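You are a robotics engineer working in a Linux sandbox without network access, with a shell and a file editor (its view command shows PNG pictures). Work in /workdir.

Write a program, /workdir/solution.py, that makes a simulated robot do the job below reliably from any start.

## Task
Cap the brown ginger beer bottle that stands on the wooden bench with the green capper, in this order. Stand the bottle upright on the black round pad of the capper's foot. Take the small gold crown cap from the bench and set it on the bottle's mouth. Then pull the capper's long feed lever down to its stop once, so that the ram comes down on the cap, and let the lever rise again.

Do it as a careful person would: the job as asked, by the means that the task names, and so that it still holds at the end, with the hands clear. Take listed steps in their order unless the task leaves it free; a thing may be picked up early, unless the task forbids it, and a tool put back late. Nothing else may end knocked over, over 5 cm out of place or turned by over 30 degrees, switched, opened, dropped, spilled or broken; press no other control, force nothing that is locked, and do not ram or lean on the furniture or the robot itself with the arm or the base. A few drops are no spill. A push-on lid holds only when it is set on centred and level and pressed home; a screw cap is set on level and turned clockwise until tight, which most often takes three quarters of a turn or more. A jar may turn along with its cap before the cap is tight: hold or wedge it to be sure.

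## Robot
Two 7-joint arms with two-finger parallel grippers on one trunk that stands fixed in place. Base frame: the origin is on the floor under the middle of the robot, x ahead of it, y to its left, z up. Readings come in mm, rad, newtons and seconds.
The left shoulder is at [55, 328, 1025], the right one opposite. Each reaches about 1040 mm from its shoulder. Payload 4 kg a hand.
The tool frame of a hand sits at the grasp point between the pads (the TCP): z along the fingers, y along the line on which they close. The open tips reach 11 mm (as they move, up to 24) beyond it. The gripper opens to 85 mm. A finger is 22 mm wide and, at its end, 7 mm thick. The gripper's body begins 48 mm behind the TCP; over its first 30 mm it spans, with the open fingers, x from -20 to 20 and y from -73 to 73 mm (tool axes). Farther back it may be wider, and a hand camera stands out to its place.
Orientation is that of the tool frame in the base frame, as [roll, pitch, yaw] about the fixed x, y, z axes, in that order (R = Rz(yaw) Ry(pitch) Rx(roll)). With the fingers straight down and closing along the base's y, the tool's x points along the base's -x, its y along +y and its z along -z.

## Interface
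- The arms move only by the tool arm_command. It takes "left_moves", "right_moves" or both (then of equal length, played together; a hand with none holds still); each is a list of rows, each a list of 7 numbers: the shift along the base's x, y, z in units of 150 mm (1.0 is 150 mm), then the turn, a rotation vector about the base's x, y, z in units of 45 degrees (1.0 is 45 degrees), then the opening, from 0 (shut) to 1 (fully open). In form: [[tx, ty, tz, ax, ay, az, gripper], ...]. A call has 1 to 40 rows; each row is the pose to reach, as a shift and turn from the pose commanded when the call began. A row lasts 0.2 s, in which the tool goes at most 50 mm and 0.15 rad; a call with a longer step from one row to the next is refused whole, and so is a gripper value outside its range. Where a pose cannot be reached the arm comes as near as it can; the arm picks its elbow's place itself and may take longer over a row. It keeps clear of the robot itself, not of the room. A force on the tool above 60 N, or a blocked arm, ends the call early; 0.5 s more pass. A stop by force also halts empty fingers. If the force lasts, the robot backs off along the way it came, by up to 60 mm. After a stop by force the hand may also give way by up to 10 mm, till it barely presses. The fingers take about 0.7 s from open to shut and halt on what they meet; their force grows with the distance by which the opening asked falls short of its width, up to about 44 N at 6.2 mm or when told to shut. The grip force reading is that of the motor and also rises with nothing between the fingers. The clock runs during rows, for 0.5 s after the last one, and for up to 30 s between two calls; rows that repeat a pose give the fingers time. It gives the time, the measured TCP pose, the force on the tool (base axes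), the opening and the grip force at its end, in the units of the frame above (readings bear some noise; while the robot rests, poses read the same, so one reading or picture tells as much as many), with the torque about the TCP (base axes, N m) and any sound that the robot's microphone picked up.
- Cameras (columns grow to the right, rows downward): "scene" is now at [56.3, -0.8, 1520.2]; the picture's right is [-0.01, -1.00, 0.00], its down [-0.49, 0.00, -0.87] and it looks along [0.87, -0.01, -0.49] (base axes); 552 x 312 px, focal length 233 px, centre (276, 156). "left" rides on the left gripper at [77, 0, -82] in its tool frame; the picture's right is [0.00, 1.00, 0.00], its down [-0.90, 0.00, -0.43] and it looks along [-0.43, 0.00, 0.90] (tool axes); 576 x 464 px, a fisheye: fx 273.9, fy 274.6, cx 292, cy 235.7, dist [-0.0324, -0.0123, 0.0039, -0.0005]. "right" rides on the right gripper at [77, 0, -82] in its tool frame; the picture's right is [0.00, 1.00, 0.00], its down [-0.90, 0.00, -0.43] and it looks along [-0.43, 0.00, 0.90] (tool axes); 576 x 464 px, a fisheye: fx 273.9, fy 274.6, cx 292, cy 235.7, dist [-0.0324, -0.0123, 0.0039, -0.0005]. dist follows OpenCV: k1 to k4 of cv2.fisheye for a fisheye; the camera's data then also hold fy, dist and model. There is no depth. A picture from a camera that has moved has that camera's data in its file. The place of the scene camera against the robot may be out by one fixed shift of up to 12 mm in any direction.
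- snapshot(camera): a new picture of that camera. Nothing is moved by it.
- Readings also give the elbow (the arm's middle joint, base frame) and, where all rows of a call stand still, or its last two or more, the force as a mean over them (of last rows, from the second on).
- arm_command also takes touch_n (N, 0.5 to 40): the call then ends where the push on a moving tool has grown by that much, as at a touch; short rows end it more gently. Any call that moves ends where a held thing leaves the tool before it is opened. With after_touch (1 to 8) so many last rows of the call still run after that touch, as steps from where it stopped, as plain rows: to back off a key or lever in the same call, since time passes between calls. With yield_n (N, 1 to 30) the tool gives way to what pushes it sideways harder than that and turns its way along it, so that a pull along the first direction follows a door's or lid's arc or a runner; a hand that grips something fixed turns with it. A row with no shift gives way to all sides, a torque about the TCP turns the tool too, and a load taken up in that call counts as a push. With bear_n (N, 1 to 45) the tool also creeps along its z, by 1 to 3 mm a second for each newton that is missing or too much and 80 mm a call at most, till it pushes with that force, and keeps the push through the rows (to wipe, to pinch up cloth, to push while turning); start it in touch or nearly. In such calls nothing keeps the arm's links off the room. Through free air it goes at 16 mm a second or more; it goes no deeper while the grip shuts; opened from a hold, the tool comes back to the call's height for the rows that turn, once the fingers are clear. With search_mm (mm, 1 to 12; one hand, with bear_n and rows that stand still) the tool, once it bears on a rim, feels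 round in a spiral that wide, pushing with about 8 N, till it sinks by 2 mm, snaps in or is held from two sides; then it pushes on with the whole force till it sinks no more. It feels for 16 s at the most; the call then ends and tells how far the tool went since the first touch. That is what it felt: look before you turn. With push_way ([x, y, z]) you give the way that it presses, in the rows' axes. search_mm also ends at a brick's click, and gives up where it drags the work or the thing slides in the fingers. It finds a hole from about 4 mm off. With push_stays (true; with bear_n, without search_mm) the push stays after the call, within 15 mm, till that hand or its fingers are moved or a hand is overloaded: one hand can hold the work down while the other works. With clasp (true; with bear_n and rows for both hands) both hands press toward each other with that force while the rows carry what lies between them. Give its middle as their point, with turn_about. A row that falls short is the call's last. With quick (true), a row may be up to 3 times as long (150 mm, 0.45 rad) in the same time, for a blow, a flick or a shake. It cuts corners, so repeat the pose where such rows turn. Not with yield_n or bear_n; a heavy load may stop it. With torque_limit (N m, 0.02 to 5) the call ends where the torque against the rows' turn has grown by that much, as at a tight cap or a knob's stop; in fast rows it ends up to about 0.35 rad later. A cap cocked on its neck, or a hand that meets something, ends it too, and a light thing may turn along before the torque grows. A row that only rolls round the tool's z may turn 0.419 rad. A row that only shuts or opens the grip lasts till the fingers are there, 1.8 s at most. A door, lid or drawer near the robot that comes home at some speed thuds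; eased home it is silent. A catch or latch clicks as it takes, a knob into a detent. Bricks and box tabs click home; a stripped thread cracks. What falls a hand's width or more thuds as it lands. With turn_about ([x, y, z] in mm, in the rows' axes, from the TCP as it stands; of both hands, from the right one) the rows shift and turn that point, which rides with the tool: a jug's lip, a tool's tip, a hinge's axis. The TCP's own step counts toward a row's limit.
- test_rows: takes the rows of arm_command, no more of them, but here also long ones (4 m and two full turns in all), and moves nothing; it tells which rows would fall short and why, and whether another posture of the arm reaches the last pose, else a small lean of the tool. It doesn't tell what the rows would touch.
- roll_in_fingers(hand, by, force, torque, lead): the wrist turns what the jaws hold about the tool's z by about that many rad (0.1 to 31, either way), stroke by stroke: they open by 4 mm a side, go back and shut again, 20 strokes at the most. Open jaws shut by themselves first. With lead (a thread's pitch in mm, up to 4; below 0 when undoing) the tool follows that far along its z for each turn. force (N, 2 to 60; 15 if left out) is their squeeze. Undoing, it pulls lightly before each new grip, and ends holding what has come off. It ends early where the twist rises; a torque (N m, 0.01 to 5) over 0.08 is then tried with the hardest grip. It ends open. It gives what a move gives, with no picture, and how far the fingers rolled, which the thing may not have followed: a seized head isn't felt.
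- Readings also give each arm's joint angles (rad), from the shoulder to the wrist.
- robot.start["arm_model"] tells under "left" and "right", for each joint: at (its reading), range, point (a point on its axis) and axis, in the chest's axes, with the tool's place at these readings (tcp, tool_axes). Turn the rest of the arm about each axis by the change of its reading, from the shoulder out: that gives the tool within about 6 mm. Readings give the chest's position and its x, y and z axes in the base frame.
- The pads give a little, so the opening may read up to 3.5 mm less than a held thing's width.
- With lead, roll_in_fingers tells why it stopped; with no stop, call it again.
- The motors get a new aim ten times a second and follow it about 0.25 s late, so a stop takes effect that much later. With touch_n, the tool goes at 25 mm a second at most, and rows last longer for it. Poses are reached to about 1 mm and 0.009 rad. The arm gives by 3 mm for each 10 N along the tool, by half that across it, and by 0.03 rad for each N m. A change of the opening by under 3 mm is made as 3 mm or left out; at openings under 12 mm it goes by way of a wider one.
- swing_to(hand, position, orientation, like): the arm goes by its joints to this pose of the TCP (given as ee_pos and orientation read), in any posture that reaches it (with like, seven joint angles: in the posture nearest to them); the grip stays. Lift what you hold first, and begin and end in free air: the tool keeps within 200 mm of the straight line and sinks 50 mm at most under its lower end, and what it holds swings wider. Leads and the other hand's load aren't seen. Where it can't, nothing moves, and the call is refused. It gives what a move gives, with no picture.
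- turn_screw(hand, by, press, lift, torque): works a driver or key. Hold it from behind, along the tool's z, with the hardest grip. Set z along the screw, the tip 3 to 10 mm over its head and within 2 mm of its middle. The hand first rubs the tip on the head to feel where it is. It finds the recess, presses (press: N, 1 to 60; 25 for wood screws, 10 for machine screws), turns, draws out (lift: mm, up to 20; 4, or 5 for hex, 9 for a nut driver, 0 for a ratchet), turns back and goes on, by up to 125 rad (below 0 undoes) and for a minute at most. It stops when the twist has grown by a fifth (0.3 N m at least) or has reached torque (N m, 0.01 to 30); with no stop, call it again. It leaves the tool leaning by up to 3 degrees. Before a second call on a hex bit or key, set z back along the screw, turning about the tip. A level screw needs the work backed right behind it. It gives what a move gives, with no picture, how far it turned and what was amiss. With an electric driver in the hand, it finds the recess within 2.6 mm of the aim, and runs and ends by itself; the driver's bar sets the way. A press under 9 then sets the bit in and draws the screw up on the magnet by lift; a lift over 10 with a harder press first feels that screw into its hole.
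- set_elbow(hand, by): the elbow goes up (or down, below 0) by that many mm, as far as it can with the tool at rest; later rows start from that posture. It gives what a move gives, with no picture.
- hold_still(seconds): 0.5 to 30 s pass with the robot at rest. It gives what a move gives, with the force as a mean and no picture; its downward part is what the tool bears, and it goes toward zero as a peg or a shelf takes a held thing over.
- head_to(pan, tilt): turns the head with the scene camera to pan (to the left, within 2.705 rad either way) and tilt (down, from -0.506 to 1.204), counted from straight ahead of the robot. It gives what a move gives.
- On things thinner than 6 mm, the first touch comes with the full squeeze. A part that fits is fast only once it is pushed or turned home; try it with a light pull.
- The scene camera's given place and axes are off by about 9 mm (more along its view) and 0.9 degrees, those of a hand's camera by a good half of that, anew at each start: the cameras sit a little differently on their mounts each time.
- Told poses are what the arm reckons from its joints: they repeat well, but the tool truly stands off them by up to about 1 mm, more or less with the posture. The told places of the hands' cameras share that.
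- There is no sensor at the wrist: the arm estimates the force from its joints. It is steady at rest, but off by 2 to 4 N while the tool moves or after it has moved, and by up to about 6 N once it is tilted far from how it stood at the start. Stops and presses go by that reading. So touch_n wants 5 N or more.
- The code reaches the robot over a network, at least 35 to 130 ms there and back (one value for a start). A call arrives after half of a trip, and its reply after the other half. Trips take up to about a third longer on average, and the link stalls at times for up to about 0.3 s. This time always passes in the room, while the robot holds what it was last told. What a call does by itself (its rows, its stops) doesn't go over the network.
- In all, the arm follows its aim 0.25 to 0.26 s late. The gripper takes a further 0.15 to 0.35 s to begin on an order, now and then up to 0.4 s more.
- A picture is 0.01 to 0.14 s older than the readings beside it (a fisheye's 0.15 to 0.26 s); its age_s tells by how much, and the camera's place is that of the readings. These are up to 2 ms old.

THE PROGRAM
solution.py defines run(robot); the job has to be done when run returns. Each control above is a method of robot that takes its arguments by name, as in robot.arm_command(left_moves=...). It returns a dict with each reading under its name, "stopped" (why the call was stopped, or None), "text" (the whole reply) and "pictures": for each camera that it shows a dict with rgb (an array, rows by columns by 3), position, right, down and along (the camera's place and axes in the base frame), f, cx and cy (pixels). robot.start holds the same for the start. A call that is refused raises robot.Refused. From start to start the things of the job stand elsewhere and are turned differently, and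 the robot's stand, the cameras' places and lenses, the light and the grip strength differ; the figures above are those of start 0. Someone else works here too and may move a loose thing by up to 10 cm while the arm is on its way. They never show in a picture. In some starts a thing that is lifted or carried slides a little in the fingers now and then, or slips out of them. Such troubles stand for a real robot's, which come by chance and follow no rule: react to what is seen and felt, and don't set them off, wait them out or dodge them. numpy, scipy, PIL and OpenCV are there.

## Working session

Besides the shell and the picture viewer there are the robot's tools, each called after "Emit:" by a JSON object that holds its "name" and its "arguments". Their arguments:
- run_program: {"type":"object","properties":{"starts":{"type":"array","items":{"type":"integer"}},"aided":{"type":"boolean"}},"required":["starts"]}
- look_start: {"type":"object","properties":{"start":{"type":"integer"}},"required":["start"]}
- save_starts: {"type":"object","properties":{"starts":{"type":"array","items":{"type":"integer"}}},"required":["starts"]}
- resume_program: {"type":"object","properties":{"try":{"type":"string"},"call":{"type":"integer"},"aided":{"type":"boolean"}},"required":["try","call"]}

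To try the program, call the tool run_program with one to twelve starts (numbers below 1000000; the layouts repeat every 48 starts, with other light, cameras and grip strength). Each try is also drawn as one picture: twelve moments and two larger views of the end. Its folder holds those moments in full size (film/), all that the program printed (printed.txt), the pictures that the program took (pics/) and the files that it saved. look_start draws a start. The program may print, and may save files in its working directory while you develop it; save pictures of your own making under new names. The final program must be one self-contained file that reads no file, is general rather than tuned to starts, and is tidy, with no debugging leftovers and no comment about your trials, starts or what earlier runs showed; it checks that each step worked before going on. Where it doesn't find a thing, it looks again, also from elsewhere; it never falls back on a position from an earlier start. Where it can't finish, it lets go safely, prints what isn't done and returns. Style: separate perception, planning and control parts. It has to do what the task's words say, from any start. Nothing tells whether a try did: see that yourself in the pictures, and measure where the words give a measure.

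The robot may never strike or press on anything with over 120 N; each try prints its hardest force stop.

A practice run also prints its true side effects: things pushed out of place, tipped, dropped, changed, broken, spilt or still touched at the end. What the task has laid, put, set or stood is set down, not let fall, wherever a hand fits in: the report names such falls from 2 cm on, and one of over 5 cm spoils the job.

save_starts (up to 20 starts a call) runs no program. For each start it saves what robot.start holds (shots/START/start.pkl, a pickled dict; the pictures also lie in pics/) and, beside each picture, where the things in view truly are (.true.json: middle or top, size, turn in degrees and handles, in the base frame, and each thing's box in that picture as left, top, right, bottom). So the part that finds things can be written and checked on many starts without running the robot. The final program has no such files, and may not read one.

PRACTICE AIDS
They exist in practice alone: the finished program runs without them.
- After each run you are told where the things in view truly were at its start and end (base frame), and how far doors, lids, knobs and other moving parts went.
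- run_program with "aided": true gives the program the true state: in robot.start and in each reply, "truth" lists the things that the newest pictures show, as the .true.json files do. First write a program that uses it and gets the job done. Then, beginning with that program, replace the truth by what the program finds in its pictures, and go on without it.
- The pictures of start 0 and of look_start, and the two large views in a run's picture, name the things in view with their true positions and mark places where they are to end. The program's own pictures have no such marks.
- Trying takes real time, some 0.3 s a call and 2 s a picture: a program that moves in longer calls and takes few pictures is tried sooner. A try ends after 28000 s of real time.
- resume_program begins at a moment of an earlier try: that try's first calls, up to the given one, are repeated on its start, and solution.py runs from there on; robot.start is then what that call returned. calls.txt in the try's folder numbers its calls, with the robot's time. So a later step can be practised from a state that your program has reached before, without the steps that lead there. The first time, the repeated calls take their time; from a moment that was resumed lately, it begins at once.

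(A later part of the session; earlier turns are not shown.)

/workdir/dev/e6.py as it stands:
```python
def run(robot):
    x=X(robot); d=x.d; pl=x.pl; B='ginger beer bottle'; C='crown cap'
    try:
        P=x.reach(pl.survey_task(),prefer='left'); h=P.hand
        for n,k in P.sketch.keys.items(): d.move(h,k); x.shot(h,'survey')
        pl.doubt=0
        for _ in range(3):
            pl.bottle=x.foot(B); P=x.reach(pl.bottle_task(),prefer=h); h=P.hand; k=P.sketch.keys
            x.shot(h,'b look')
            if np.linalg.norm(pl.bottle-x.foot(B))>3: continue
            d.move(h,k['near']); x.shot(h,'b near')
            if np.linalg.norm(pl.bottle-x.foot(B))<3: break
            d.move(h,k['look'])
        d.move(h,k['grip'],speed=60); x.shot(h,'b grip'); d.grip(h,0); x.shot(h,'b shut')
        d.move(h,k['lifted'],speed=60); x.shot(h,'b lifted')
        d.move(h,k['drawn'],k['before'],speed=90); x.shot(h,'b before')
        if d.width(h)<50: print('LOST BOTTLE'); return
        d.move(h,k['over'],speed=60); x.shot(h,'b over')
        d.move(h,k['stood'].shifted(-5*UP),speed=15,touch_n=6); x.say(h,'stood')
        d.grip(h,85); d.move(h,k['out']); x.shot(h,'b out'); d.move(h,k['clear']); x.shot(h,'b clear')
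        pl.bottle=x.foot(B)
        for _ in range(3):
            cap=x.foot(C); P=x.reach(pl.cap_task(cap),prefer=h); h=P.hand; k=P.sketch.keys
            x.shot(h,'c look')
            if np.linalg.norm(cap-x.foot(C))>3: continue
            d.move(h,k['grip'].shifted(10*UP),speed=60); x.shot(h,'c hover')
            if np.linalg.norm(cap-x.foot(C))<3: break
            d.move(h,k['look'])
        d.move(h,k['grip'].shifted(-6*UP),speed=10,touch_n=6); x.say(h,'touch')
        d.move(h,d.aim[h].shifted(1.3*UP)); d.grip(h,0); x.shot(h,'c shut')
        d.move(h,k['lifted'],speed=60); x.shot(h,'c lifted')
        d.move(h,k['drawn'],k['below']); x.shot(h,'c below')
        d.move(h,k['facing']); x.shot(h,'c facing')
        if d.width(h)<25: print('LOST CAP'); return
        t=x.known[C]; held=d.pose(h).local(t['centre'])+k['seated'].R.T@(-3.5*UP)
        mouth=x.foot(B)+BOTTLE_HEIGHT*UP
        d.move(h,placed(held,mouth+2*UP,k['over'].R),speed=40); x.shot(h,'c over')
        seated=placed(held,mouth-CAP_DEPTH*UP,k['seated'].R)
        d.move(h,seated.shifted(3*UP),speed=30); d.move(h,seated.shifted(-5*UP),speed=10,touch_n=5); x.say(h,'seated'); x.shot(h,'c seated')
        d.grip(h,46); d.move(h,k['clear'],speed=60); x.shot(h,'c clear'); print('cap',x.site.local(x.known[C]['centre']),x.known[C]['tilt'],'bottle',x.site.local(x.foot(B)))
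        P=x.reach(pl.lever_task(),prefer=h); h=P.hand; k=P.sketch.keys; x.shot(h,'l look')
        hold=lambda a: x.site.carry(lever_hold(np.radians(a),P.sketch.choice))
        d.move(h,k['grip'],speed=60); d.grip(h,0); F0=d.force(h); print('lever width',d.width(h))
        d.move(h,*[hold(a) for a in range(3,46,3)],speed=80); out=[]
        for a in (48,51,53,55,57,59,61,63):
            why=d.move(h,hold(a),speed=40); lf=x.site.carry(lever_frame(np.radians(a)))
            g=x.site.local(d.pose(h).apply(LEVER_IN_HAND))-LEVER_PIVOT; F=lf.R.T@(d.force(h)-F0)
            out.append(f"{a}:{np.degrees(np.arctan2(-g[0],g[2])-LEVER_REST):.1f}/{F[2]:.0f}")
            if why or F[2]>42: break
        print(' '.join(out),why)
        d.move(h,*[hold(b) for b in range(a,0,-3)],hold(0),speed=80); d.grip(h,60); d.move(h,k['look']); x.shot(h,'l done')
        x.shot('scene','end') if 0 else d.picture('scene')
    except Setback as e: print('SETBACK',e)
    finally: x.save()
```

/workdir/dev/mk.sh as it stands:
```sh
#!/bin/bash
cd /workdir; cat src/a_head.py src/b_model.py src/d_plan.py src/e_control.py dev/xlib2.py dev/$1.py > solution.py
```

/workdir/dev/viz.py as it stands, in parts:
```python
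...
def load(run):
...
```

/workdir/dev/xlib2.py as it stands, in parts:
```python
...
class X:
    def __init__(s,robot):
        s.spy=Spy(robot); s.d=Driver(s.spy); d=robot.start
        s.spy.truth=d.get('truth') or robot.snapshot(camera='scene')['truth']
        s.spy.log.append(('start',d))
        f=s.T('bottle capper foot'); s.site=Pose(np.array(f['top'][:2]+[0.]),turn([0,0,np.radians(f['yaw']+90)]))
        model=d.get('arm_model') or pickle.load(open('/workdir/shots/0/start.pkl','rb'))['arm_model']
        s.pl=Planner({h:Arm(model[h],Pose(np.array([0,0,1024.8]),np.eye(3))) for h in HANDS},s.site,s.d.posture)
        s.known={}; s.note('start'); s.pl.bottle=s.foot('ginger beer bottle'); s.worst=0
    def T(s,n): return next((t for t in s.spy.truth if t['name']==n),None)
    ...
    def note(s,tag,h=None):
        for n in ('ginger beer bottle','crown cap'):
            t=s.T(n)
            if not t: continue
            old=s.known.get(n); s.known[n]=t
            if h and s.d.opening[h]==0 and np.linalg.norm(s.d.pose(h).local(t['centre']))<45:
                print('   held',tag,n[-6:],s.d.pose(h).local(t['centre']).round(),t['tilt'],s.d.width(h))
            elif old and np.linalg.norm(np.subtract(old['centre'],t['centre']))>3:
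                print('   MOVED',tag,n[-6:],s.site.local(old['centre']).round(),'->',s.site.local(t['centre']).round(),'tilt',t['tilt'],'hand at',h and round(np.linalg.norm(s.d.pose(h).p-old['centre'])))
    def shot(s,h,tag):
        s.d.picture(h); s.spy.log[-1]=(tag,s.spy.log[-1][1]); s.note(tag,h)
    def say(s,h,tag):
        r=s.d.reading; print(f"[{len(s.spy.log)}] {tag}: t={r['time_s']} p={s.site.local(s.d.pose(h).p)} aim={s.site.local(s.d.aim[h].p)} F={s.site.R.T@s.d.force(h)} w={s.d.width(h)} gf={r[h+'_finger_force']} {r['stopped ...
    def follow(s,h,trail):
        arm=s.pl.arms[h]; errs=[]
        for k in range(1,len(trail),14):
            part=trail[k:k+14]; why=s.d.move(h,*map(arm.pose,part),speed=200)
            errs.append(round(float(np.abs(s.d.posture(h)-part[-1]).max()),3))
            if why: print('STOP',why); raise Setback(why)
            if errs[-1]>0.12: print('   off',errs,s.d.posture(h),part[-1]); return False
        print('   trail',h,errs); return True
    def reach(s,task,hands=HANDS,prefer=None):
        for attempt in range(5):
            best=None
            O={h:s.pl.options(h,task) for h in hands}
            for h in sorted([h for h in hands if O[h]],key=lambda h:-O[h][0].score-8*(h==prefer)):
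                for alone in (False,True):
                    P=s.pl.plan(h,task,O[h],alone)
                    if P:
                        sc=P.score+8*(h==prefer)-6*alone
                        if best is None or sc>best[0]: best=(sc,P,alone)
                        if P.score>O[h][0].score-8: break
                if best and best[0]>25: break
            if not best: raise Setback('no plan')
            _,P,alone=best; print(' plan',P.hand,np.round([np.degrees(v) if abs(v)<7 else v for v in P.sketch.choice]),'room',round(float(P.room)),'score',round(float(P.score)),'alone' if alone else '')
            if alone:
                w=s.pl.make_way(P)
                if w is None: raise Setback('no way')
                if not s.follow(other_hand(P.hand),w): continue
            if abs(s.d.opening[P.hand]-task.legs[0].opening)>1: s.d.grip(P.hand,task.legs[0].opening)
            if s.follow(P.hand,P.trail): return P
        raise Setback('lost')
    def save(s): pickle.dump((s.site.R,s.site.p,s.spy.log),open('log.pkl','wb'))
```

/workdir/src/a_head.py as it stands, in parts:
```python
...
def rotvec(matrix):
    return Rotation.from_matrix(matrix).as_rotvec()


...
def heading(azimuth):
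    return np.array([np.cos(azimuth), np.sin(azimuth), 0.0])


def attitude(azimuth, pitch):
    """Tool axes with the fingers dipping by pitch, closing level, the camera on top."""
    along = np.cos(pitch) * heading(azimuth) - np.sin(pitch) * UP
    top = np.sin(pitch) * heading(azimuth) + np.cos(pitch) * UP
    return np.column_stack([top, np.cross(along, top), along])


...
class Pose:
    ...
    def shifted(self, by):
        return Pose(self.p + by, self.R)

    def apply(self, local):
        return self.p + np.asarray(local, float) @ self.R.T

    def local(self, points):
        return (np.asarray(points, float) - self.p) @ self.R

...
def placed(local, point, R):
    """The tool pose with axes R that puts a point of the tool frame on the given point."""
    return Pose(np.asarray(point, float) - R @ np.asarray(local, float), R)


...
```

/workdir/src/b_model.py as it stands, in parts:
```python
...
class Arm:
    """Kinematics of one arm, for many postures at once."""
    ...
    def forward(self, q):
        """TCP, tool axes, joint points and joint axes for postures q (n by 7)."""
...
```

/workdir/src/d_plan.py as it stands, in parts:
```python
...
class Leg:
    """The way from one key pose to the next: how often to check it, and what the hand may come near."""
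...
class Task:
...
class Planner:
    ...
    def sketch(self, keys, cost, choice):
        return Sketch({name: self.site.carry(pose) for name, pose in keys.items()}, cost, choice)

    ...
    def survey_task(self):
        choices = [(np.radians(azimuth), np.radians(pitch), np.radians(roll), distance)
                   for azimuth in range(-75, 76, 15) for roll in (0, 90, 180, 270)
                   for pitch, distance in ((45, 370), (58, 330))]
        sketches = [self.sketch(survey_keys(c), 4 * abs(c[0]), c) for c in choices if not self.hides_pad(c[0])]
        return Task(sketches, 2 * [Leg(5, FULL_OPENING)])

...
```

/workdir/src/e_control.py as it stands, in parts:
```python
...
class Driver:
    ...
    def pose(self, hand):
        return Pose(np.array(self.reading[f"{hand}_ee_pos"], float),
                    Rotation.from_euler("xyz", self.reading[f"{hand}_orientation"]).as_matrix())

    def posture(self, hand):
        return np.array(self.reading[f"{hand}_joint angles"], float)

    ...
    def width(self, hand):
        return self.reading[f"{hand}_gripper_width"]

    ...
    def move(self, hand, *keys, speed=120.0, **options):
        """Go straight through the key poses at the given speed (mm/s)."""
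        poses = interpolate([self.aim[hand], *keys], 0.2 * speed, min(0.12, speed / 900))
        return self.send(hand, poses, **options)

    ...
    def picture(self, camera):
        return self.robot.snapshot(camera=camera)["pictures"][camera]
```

View /workdir/pics/sheet.png

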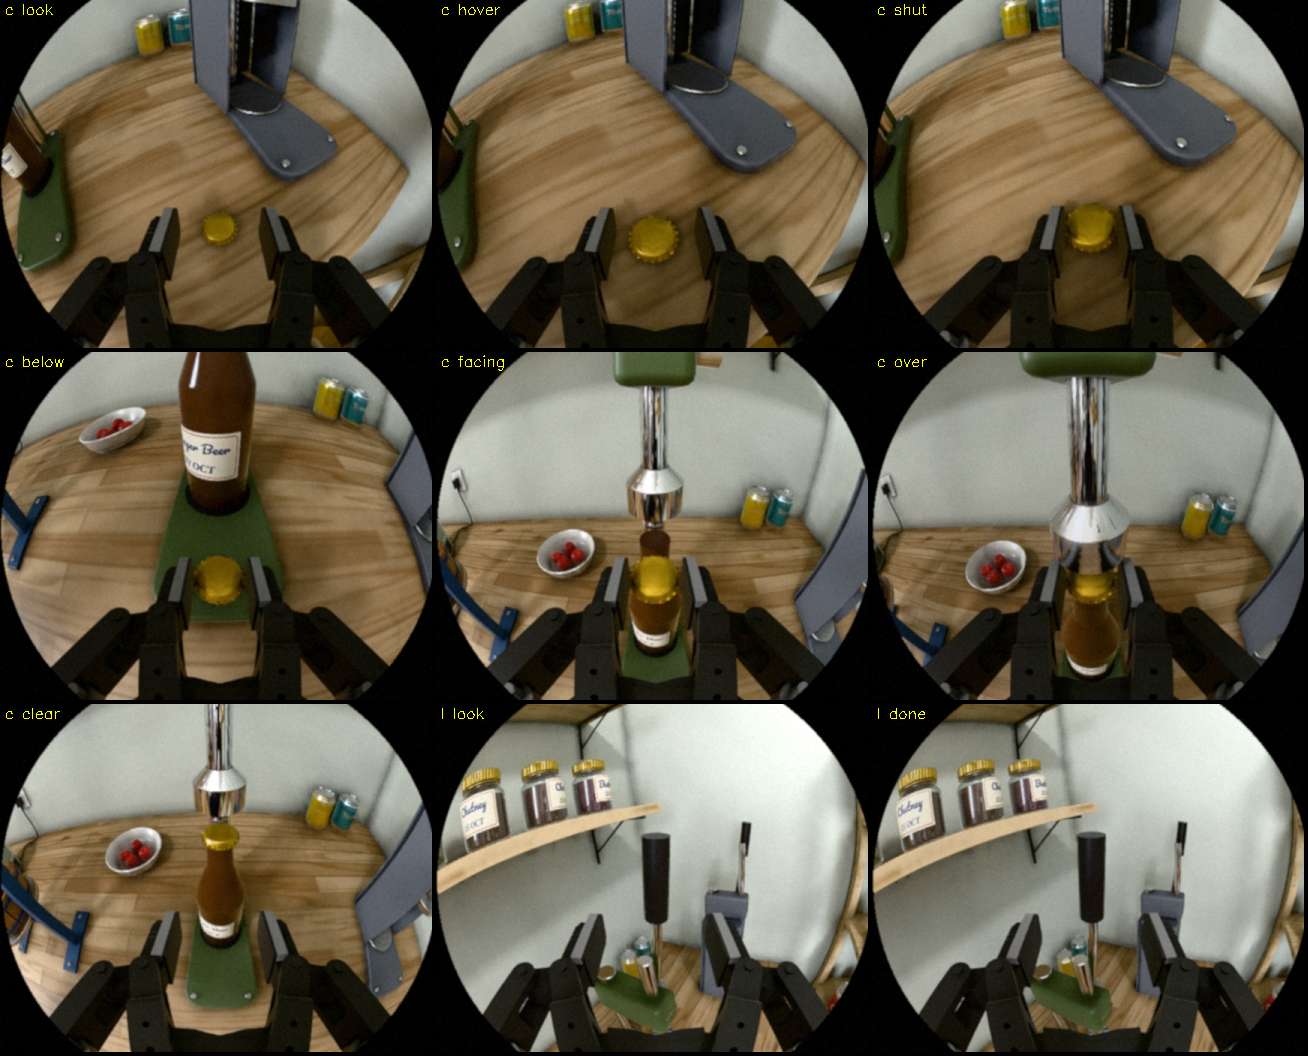

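```bash
cd /workdir/dev; cat > /tmp/m.py <<'E'
import sys; sys.path.insert(0,'/workdir/dev')
from feas import *
for run,h in (('010_start3','left'),('010_start22','right')):
    Rw,o,log=pickle.load(open(f'/workdir/runs/{run}/log.pkl','rb'))
    d=log[0][1]; arm=Arm(d['arm_model'][h],Pose(np.array(d['chest position']),np.eye(3)))
    E=[];M=[]
    for t,r in log:
        if h+'_ee_pos' in r:
            P=arm.pose(np.array(r[h+'_joint angles'])); R=Rotation.from_euler('xyz',r[h+'_orientation']).as_matrix()
            E.append([*(P.p-r[h+'_ee_pos']),*(1000*rotvec(P.R@R.T))]); M.append(r[h+'_joint angles'])
    E=np.array(E); print(run,E.mean(0),E.std(0),np.abs(E).max(0)); print(np.array(M)[1:14])
E
python3 /tmp/m.py; cat /workdir/runs/010_start3/calls.txt | head -14 | cut -c1-150
```

```text
010_start3 [-0.07 -0.16 -0.14 -0.02  0.12 -0.15] [0.34 0.39 0.44 0.8  1.04 1.24] [1.23 0.93 1.14 1.68 2.69 2.84]
[[-1.99 -0.26 -1.76  1.33 -0.17  1.6  -2.08]
 [-2.15 -0.36 -2.05  1.07 -0.1   1.63 -1.23]
 [-2.29 -0.52 -2.33  0.8  -0.    1.68 -0.28]
 [-2.29 -0.52 -2.33  0.8  -0.    1.68 -0.28]
 [-1.99 -0.45 -2.4   1.13  0.33  1.47  0.29]
 [-2.41 -0.47 -2.62  0.95  0.17  1.55  1.42]
 [-2.21  0.3  -2.74  0.47  0.6   1.34  2.37]
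 [-1.15  0.32 -2.01  0.87  0.    0.38  1.76]
 [-0.24  0.12 -1.14  1.35 -0.85 -0.45  1.34]
 [-0.23 -0.27 -0.92  1.79 -1.6  -0.61  1.12]
 [-0.01 -0.28 -0.7   2.06 -2.26 -0.86  1.37]
 [ 0.14  0.14 -1.24  2.03 -2.03 -1.66  0.94]
 [ 0.39  0.56 -1.01  2.33 -1.79 -1.67  0.36]]
010_start22 [-0.03  0.18  0.18  0.12  0.04 -0.06] [0.27 0.41 0.35 1.06 1.04 1.21] [0.6  1.1  1.01 3.08 2.61 3.96]
[[-1.31 -0.29 -0.93  1.55 -0.24  1.56 -1.86]
 [-0.86 -0.26 -0.53  1.53 -0.21  1.47 -0.7 ]
 [-0.59 -0.14 -0.41  1.49 -0.13  1.35  0.47]
 [-0.49 -0.07 -0.43  1.47 -0.06  1.28  0.96]
 [-0.49 -0.07 -0.43  1.47 -0.06  1.28  0.95]
 [-0.68 -0.39 -0.36  1.89 -0.38  1.    0.4 ]
 [-1.04 -0.04 -0.97  1.54 -0.06  1.17 -0.83]
 [-0.38  0.13 -1.26  1.4   0.07  1.28 -1.2 ]
 [ 0.48  0.36 -0.93  1.63  0.81  1.83 -2.14]
 [ 0.7   0.27 -0.88  1.92  1.07  1.78 -2.21]
 [ 0.69  0.18 -0.88  1.96  1.02  1.8  -2.29]
 [ 0.74  0.5  -0.77  2.26  1.18  1.61 -2.81]
 [ 0.55  0.49 -0.73  2.3   1.36  1.49 -2.74]]
1 3.8 s arm_command
2 7.1 s arm_command
3 10.3 s arm_command
4 11.1 s arm_command
5 11.1 s snapshot
6 13.3 s arm_command
7 13.3 s snapshot
8 15.5 s arm_command
9 15.5 s snapshot
10 22.9 s arm_command
11 27.4 s arm_command
12 31.8 s arm_command
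13 35.3 s arm_command
14 38.7 s arm_command
```

```bash
cd /workdir; python3 - <<'E'
p='dev/xlib2.py'; s=open(p).read()
s=s.replace("""                print('   held',tag,n[-6:],s.d.pose(h).local(t['centre']).round(),t['tilt'],s.d.width(h))
            elif old and np.linalg.norm(np.subtract(old['centre'],t['centre']))>3:""","""                now=s.d.pose(h).local(t['centre'])
                if 'shut' not in tag and np.linalg.norm(now-s.inhand)>1.8: print('   SLID',tag,n[-6:],s.inhand.round(),now.round(),t['tilt'],s.d.width(h))
                s.inhand=now
            elif old and tag not in('b out','l done') and np.linalg.norm(np.subtract(old['centre'],t['centre']))>3:""")
s=s.replace("errs.append(round(float(np.abs(s.d.posture(h)-part[-1]).max()),3))","errs.append(round(float(np.abs(s.d.posture(h)-part[-1]).max()),2)); E=arm.forward(np.array([s.d.posture(h),part[-1]]))[2][:,3]; s.elb.append(round(float(np.linalg.norm(E[0]-E[1]))))")
s=s.replace("print('   trail',h,errs); return True","return True").replace("s.worst=0","s.elb=[]")
s=s.replace("""print(' plan',P.hand,np.round([np.degrees(v) if abs(v)<7 else v for v in P.sketch.choice]),'room',round(float(P.room)),'score',round(float(P.score)),'alone' if alone else '')""","""print(f"{P.hand[0]}{P.room:.0f}{'A' if alone else ''}",end=' ')""")
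s=s.replace("    def save(s): ","    def save(s): print('elbow',sorted(s.elb)[-4:]); ")
open(p,'w').write(s)
p='dev/e6.py'; s=open(p).read()
s=s.replace("; x.say(h,'stood')","").replace("; x.say(h,'touch')","").replace("; x.say(h,'seated')","").replace("; print('lever width',d.width(h))","")
s=s.replace("print(' '.join(out),why)","print(' '.join(out[-5:]),why)")
s=s.replace("        P=x.reach(pl.survey_task()","""        t=x.site.apply([-80,0,1000])-[0,0,1520]; x.spy.head_to(pan=float(np.arctan2(t[1],t[0])),tilt=0.7); d.picture('scene'); x.spy.log[-1]=('head',x.spy.log[-1][1])
        P=x.reach(pl.survey_task()""")
s=s.replace("        d.move(h,k['facing']); x.shot","        d.move(h,k['facing'].shifted(-35*x.site.R@heading(P.sketch.choice[1]))); x.shot(h,'c far')\n        d.move(h,k['facing']); x.shot")
s=s.replace("x.shot(h,'l done')","x.shot(h,'l done')\n        P=x.reach(Task([pl.sketch({'a':q,'b':q},abs(a),(a,)) for a in np.radians(range(-60,61,15)) for q in [placed([0,0,100],[0,0,1135],attitude(a,0.5))]],[Leg(1,60)]),prefer=h); x.shot(P.hand,'final')")
s=s.replace("        x.shot('scene','end') if 0 else d.picture('scene')\n","")
open(p,'w').write(s)
p='dev/xlib2.py'; s=open(p).read()
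s=s.replace("tag not in('b out','l done')","tag not in('b out','l done','final')")
open(p,'w').write(s)
E
bash dev/mk.sh e6; python3 -c "import solution"
```

```text
(no output)
```

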